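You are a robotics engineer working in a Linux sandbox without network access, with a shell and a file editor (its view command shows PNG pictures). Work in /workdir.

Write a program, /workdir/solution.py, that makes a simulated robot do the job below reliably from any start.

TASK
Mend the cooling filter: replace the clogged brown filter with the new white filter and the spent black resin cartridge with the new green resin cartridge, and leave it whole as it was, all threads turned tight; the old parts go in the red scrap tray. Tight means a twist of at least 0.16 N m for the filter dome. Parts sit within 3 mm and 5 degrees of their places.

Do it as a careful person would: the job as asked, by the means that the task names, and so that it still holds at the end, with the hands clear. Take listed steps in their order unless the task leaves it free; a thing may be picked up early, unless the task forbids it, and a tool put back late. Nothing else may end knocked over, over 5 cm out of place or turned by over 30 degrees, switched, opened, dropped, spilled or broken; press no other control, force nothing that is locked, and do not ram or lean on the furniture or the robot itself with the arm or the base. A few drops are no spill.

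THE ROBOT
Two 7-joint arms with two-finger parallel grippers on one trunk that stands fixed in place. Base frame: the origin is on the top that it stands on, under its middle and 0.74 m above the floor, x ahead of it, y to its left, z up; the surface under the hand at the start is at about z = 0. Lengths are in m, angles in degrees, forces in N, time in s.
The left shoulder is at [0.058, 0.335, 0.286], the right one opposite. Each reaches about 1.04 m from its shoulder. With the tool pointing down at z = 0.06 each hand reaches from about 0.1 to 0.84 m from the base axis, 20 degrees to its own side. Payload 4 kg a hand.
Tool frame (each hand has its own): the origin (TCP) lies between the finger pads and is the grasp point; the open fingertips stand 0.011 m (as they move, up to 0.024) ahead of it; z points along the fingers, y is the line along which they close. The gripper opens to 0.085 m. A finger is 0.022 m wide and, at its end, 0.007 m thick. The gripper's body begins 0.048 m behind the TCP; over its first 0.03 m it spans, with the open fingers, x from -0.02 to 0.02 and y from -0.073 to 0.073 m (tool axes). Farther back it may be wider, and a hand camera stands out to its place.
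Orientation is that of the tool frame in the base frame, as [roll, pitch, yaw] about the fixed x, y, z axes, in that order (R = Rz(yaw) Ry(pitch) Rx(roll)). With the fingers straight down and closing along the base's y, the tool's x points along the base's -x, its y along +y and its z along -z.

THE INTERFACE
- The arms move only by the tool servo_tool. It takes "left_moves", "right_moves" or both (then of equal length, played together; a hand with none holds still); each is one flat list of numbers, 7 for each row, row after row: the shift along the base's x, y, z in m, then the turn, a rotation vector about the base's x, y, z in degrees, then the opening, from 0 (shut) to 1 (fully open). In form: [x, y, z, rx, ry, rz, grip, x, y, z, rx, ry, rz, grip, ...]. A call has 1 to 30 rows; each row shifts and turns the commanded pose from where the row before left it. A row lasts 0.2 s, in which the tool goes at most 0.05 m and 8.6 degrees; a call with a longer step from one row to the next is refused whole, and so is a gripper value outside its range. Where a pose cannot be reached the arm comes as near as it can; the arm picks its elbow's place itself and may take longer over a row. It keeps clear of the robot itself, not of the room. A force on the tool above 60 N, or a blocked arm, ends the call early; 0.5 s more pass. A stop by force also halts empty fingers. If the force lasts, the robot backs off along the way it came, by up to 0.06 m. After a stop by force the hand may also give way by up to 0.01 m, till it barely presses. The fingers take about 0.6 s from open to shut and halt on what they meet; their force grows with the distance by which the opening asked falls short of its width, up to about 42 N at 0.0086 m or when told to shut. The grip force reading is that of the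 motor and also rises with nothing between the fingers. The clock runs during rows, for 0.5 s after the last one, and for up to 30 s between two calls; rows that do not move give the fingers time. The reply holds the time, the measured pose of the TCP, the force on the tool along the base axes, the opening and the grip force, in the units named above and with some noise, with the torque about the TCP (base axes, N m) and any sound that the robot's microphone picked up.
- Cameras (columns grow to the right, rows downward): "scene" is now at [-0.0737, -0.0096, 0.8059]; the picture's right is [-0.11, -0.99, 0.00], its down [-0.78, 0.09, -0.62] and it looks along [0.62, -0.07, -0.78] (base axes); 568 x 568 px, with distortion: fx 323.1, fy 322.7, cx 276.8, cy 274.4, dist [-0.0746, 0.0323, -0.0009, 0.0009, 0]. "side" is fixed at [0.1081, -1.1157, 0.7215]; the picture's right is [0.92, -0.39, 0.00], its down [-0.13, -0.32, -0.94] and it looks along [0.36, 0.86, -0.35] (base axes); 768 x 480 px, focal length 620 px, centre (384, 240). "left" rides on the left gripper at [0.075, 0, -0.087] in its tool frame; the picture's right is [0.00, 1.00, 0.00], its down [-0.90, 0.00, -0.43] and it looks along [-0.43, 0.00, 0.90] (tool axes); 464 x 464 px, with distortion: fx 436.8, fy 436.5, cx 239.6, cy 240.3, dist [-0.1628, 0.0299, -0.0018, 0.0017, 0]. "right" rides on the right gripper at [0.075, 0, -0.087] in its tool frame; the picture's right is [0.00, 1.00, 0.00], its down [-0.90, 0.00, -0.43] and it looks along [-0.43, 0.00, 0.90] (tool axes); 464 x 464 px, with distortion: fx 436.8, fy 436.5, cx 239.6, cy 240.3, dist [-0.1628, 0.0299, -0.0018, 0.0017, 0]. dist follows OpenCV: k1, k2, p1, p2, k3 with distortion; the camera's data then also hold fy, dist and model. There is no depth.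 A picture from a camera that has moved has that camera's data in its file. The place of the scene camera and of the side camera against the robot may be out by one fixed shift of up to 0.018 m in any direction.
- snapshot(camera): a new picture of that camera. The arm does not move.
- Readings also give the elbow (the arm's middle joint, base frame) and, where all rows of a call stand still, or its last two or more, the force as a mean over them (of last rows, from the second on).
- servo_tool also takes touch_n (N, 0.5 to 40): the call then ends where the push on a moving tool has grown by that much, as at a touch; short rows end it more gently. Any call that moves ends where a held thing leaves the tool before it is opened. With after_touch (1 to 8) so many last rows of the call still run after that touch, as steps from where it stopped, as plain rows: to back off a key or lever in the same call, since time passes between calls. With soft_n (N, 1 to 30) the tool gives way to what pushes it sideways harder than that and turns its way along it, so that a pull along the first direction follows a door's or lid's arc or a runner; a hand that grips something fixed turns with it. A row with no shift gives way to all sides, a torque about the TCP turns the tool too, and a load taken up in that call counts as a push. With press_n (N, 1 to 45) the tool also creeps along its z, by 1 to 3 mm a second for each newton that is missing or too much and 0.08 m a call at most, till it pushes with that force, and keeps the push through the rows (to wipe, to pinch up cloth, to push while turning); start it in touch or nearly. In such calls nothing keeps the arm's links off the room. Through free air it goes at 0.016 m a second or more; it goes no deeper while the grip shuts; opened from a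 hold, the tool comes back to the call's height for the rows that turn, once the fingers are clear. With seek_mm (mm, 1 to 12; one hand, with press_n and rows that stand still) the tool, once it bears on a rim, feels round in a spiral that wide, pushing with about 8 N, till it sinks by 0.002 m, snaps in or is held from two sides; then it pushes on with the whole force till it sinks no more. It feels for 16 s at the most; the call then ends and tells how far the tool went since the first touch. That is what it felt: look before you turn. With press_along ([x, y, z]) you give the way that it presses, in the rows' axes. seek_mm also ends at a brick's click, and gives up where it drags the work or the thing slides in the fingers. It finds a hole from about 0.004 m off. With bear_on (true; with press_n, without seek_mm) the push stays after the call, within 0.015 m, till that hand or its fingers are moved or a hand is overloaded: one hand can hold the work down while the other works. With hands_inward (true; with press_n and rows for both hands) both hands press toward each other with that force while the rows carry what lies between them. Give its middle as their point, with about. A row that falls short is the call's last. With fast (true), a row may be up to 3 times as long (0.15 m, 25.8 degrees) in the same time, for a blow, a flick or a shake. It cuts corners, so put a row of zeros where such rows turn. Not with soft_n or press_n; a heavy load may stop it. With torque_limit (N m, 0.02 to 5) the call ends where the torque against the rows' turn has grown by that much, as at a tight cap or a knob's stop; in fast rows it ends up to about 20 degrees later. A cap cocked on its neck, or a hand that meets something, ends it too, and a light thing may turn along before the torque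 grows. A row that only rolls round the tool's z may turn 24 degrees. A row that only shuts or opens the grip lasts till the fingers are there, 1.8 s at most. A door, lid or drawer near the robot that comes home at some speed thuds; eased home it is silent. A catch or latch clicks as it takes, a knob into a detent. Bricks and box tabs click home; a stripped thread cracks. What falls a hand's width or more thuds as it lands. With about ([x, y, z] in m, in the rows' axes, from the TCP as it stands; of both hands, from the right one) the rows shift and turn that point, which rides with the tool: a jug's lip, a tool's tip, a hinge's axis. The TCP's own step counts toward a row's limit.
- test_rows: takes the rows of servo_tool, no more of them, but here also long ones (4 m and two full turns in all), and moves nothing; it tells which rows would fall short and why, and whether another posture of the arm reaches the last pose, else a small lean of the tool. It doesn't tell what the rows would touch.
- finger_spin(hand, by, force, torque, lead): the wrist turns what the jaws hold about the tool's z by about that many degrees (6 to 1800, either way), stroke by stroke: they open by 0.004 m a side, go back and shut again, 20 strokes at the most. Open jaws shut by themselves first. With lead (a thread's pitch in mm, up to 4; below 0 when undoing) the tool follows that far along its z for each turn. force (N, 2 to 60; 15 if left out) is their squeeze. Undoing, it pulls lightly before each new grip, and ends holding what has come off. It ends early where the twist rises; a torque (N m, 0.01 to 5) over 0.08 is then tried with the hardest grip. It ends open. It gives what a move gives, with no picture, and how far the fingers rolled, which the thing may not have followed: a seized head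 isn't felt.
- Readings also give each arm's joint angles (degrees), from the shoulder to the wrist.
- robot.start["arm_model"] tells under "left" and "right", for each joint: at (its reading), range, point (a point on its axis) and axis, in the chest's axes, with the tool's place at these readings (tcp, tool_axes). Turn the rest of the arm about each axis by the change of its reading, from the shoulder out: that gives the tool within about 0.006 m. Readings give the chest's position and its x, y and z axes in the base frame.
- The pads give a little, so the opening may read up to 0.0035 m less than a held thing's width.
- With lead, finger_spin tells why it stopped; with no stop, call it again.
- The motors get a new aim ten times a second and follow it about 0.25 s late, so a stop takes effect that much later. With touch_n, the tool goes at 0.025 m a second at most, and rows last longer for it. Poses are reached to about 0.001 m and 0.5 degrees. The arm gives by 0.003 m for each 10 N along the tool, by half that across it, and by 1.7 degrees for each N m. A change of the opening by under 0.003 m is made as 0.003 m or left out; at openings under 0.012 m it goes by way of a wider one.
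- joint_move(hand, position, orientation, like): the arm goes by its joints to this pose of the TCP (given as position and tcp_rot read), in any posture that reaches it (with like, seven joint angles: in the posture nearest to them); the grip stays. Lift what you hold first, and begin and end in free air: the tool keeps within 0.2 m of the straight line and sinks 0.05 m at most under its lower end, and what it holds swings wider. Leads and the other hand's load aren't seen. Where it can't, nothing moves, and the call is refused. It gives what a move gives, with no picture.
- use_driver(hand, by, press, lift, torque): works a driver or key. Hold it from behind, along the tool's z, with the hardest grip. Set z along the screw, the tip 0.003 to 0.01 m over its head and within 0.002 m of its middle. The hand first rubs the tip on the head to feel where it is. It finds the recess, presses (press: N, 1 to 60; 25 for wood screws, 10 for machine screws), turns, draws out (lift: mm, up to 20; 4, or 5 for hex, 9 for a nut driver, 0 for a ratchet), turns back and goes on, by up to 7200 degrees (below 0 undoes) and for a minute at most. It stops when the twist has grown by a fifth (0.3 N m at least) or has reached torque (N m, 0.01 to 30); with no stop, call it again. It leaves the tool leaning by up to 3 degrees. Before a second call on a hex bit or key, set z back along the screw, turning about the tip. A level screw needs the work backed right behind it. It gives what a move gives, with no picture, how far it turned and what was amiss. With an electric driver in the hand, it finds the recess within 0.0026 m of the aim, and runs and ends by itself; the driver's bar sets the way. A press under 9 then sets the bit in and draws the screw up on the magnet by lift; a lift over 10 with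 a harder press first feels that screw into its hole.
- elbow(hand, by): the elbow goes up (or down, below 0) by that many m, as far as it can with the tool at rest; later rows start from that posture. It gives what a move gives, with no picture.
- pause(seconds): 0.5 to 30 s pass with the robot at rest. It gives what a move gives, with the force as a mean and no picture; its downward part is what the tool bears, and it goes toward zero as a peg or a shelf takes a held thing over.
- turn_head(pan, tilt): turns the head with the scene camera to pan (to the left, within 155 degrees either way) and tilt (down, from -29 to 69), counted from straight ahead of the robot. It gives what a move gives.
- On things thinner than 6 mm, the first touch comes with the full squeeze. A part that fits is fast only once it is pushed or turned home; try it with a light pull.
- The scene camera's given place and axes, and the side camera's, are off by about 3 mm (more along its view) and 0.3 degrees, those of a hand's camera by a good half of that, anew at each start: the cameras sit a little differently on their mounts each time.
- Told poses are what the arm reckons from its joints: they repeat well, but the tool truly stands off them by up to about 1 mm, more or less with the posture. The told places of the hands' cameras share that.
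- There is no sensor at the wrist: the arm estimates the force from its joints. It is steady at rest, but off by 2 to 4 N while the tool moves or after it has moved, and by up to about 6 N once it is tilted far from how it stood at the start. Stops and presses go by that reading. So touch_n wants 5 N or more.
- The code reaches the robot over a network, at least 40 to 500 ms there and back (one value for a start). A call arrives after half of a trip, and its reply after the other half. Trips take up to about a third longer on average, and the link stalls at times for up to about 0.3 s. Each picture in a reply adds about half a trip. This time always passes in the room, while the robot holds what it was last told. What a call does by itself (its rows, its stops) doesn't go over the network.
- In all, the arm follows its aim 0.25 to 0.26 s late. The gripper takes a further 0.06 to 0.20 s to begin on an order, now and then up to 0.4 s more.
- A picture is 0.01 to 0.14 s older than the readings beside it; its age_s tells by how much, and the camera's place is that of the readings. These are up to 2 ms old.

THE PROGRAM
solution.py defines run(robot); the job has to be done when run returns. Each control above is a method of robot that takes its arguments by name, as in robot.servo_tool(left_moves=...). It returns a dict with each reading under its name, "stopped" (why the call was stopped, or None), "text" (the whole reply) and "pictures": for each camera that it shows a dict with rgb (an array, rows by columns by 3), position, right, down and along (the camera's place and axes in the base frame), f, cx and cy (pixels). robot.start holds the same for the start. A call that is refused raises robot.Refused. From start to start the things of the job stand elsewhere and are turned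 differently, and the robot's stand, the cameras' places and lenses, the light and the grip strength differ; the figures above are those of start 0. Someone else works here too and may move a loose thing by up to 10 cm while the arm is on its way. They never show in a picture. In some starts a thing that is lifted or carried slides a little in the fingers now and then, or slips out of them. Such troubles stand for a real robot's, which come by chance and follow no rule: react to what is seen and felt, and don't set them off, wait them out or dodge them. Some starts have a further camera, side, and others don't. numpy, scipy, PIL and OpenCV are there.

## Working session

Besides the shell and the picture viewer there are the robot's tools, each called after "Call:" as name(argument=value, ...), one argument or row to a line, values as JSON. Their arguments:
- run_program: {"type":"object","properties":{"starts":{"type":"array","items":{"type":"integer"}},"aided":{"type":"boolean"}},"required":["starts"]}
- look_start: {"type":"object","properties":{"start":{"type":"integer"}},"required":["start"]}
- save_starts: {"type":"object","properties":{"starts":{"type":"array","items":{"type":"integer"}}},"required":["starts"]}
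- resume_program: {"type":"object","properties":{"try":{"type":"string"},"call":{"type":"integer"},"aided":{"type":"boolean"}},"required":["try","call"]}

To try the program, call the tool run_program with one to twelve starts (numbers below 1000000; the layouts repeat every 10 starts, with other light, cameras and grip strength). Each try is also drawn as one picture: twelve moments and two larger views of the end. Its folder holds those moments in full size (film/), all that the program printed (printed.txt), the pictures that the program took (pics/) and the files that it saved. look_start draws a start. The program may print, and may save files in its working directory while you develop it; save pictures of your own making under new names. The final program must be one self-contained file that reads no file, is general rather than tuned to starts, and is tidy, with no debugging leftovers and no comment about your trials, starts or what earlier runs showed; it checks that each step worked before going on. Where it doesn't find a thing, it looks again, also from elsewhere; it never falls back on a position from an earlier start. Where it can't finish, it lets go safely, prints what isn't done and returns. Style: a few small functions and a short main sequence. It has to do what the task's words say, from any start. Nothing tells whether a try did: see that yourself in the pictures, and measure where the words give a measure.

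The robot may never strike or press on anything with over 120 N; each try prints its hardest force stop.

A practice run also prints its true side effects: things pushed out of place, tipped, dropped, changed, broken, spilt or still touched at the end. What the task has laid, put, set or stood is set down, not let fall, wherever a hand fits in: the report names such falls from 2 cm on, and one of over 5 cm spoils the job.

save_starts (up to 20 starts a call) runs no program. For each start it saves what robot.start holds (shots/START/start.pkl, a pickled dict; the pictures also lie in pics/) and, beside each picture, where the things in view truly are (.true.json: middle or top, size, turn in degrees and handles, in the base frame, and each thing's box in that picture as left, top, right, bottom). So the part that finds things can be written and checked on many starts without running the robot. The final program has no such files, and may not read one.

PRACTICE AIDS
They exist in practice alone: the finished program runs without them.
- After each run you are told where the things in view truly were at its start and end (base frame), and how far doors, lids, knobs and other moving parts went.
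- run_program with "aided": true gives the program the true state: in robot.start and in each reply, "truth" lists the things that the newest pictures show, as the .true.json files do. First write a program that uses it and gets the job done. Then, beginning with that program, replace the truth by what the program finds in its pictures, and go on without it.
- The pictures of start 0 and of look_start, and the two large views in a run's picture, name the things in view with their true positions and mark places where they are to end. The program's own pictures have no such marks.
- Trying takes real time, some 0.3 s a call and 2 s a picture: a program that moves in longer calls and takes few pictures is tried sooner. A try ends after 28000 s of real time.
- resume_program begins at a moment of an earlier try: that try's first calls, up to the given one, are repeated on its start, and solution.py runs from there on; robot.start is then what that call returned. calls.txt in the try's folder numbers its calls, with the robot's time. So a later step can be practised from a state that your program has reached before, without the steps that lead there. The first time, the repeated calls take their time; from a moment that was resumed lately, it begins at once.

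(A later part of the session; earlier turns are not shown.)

View /tmp/v.png

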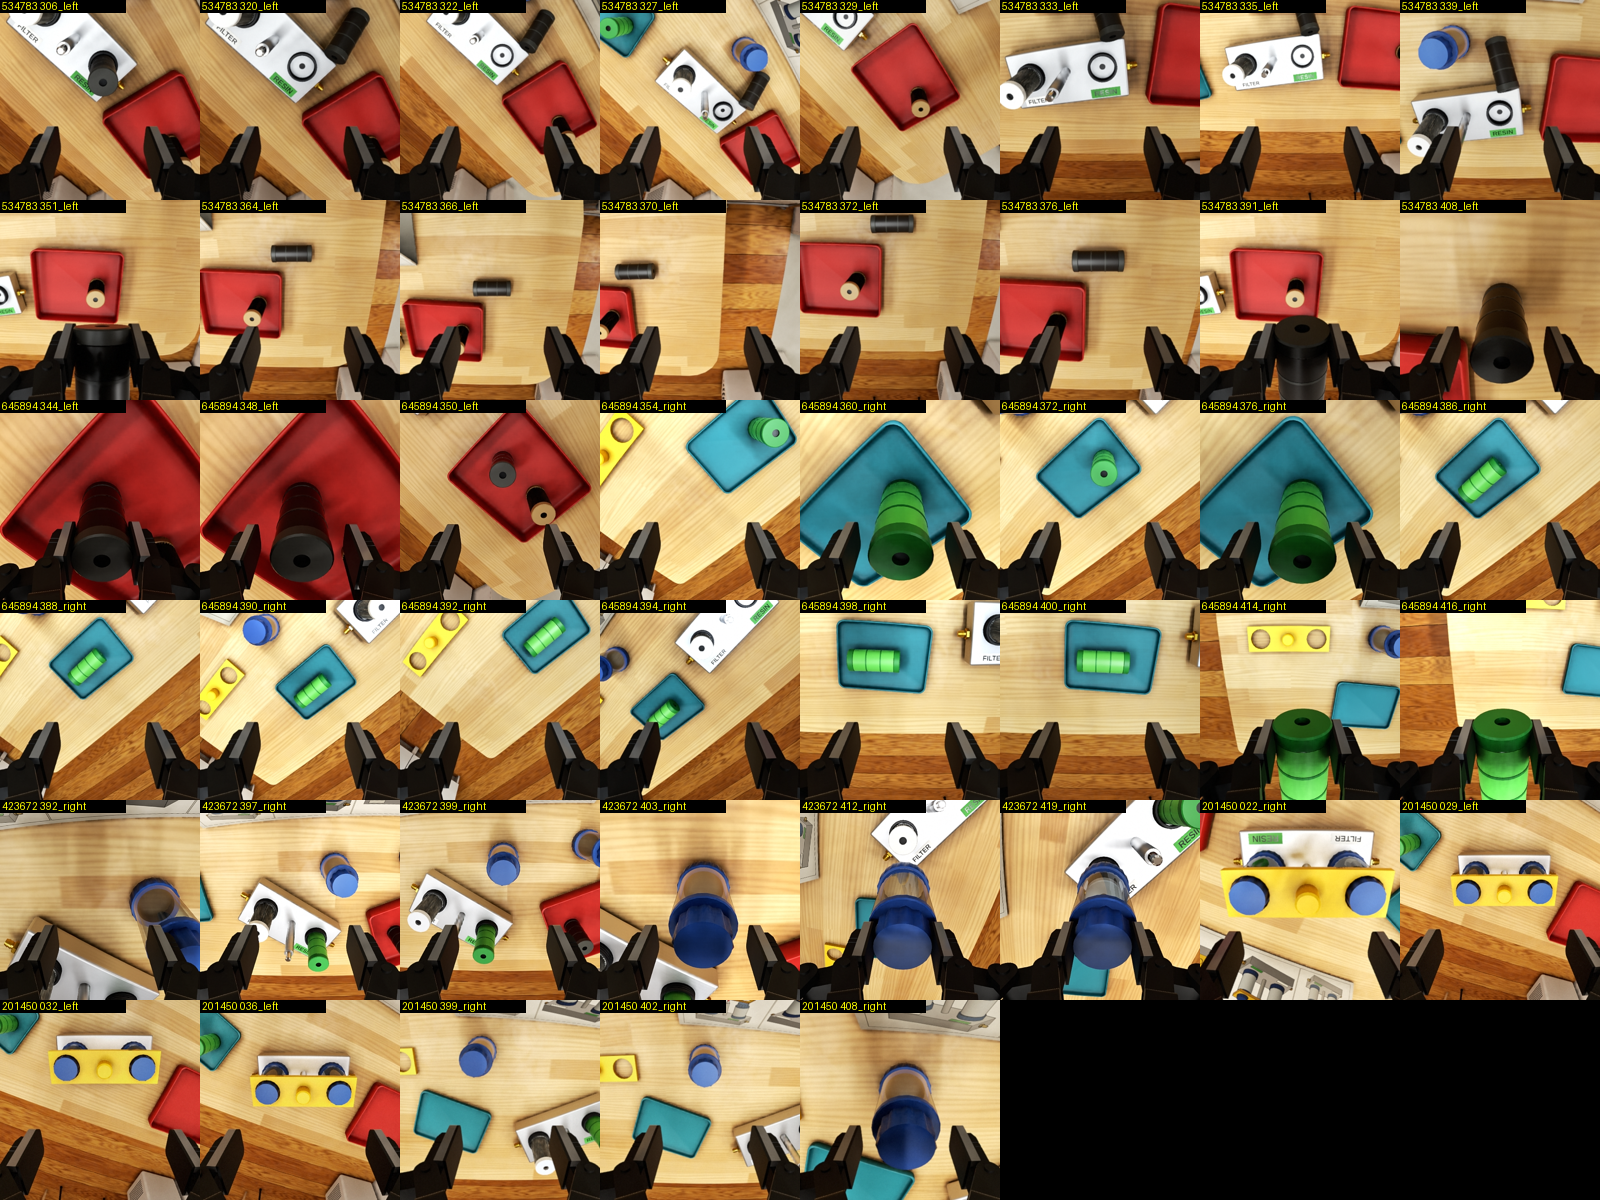

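View /workdir/runs/036_start534783/film.png

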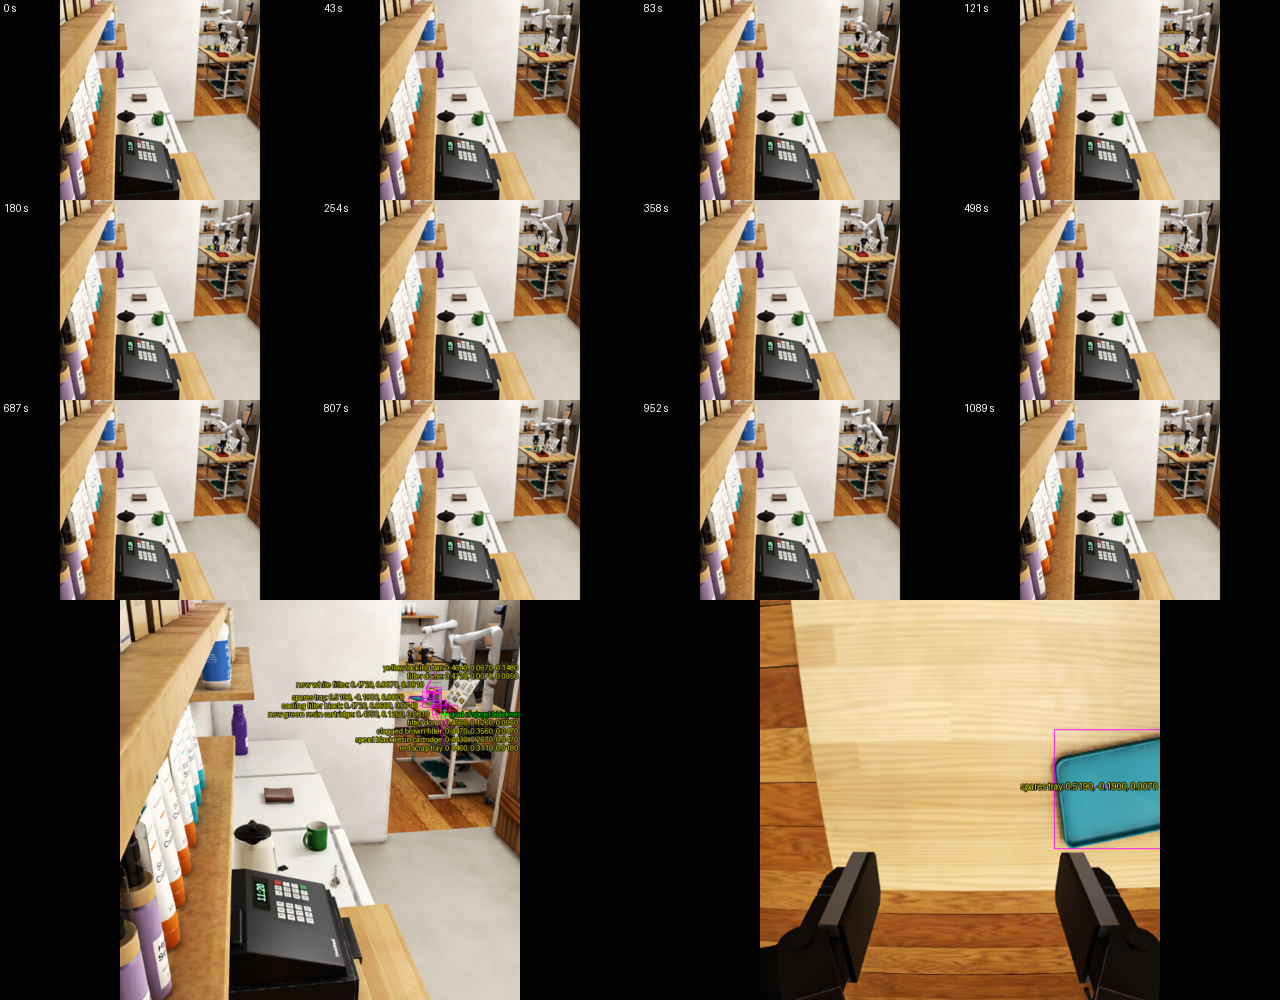

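```bash
cd /workdir && cmp solution.py runs/036_start534783/solution.py && echo "solution.py is the file that was tried"; cat runs/036_*/printed.txt | sort | uniq -c
```

```text
solution.py is the file that was tried
     12 The cooling filter is mended.
```

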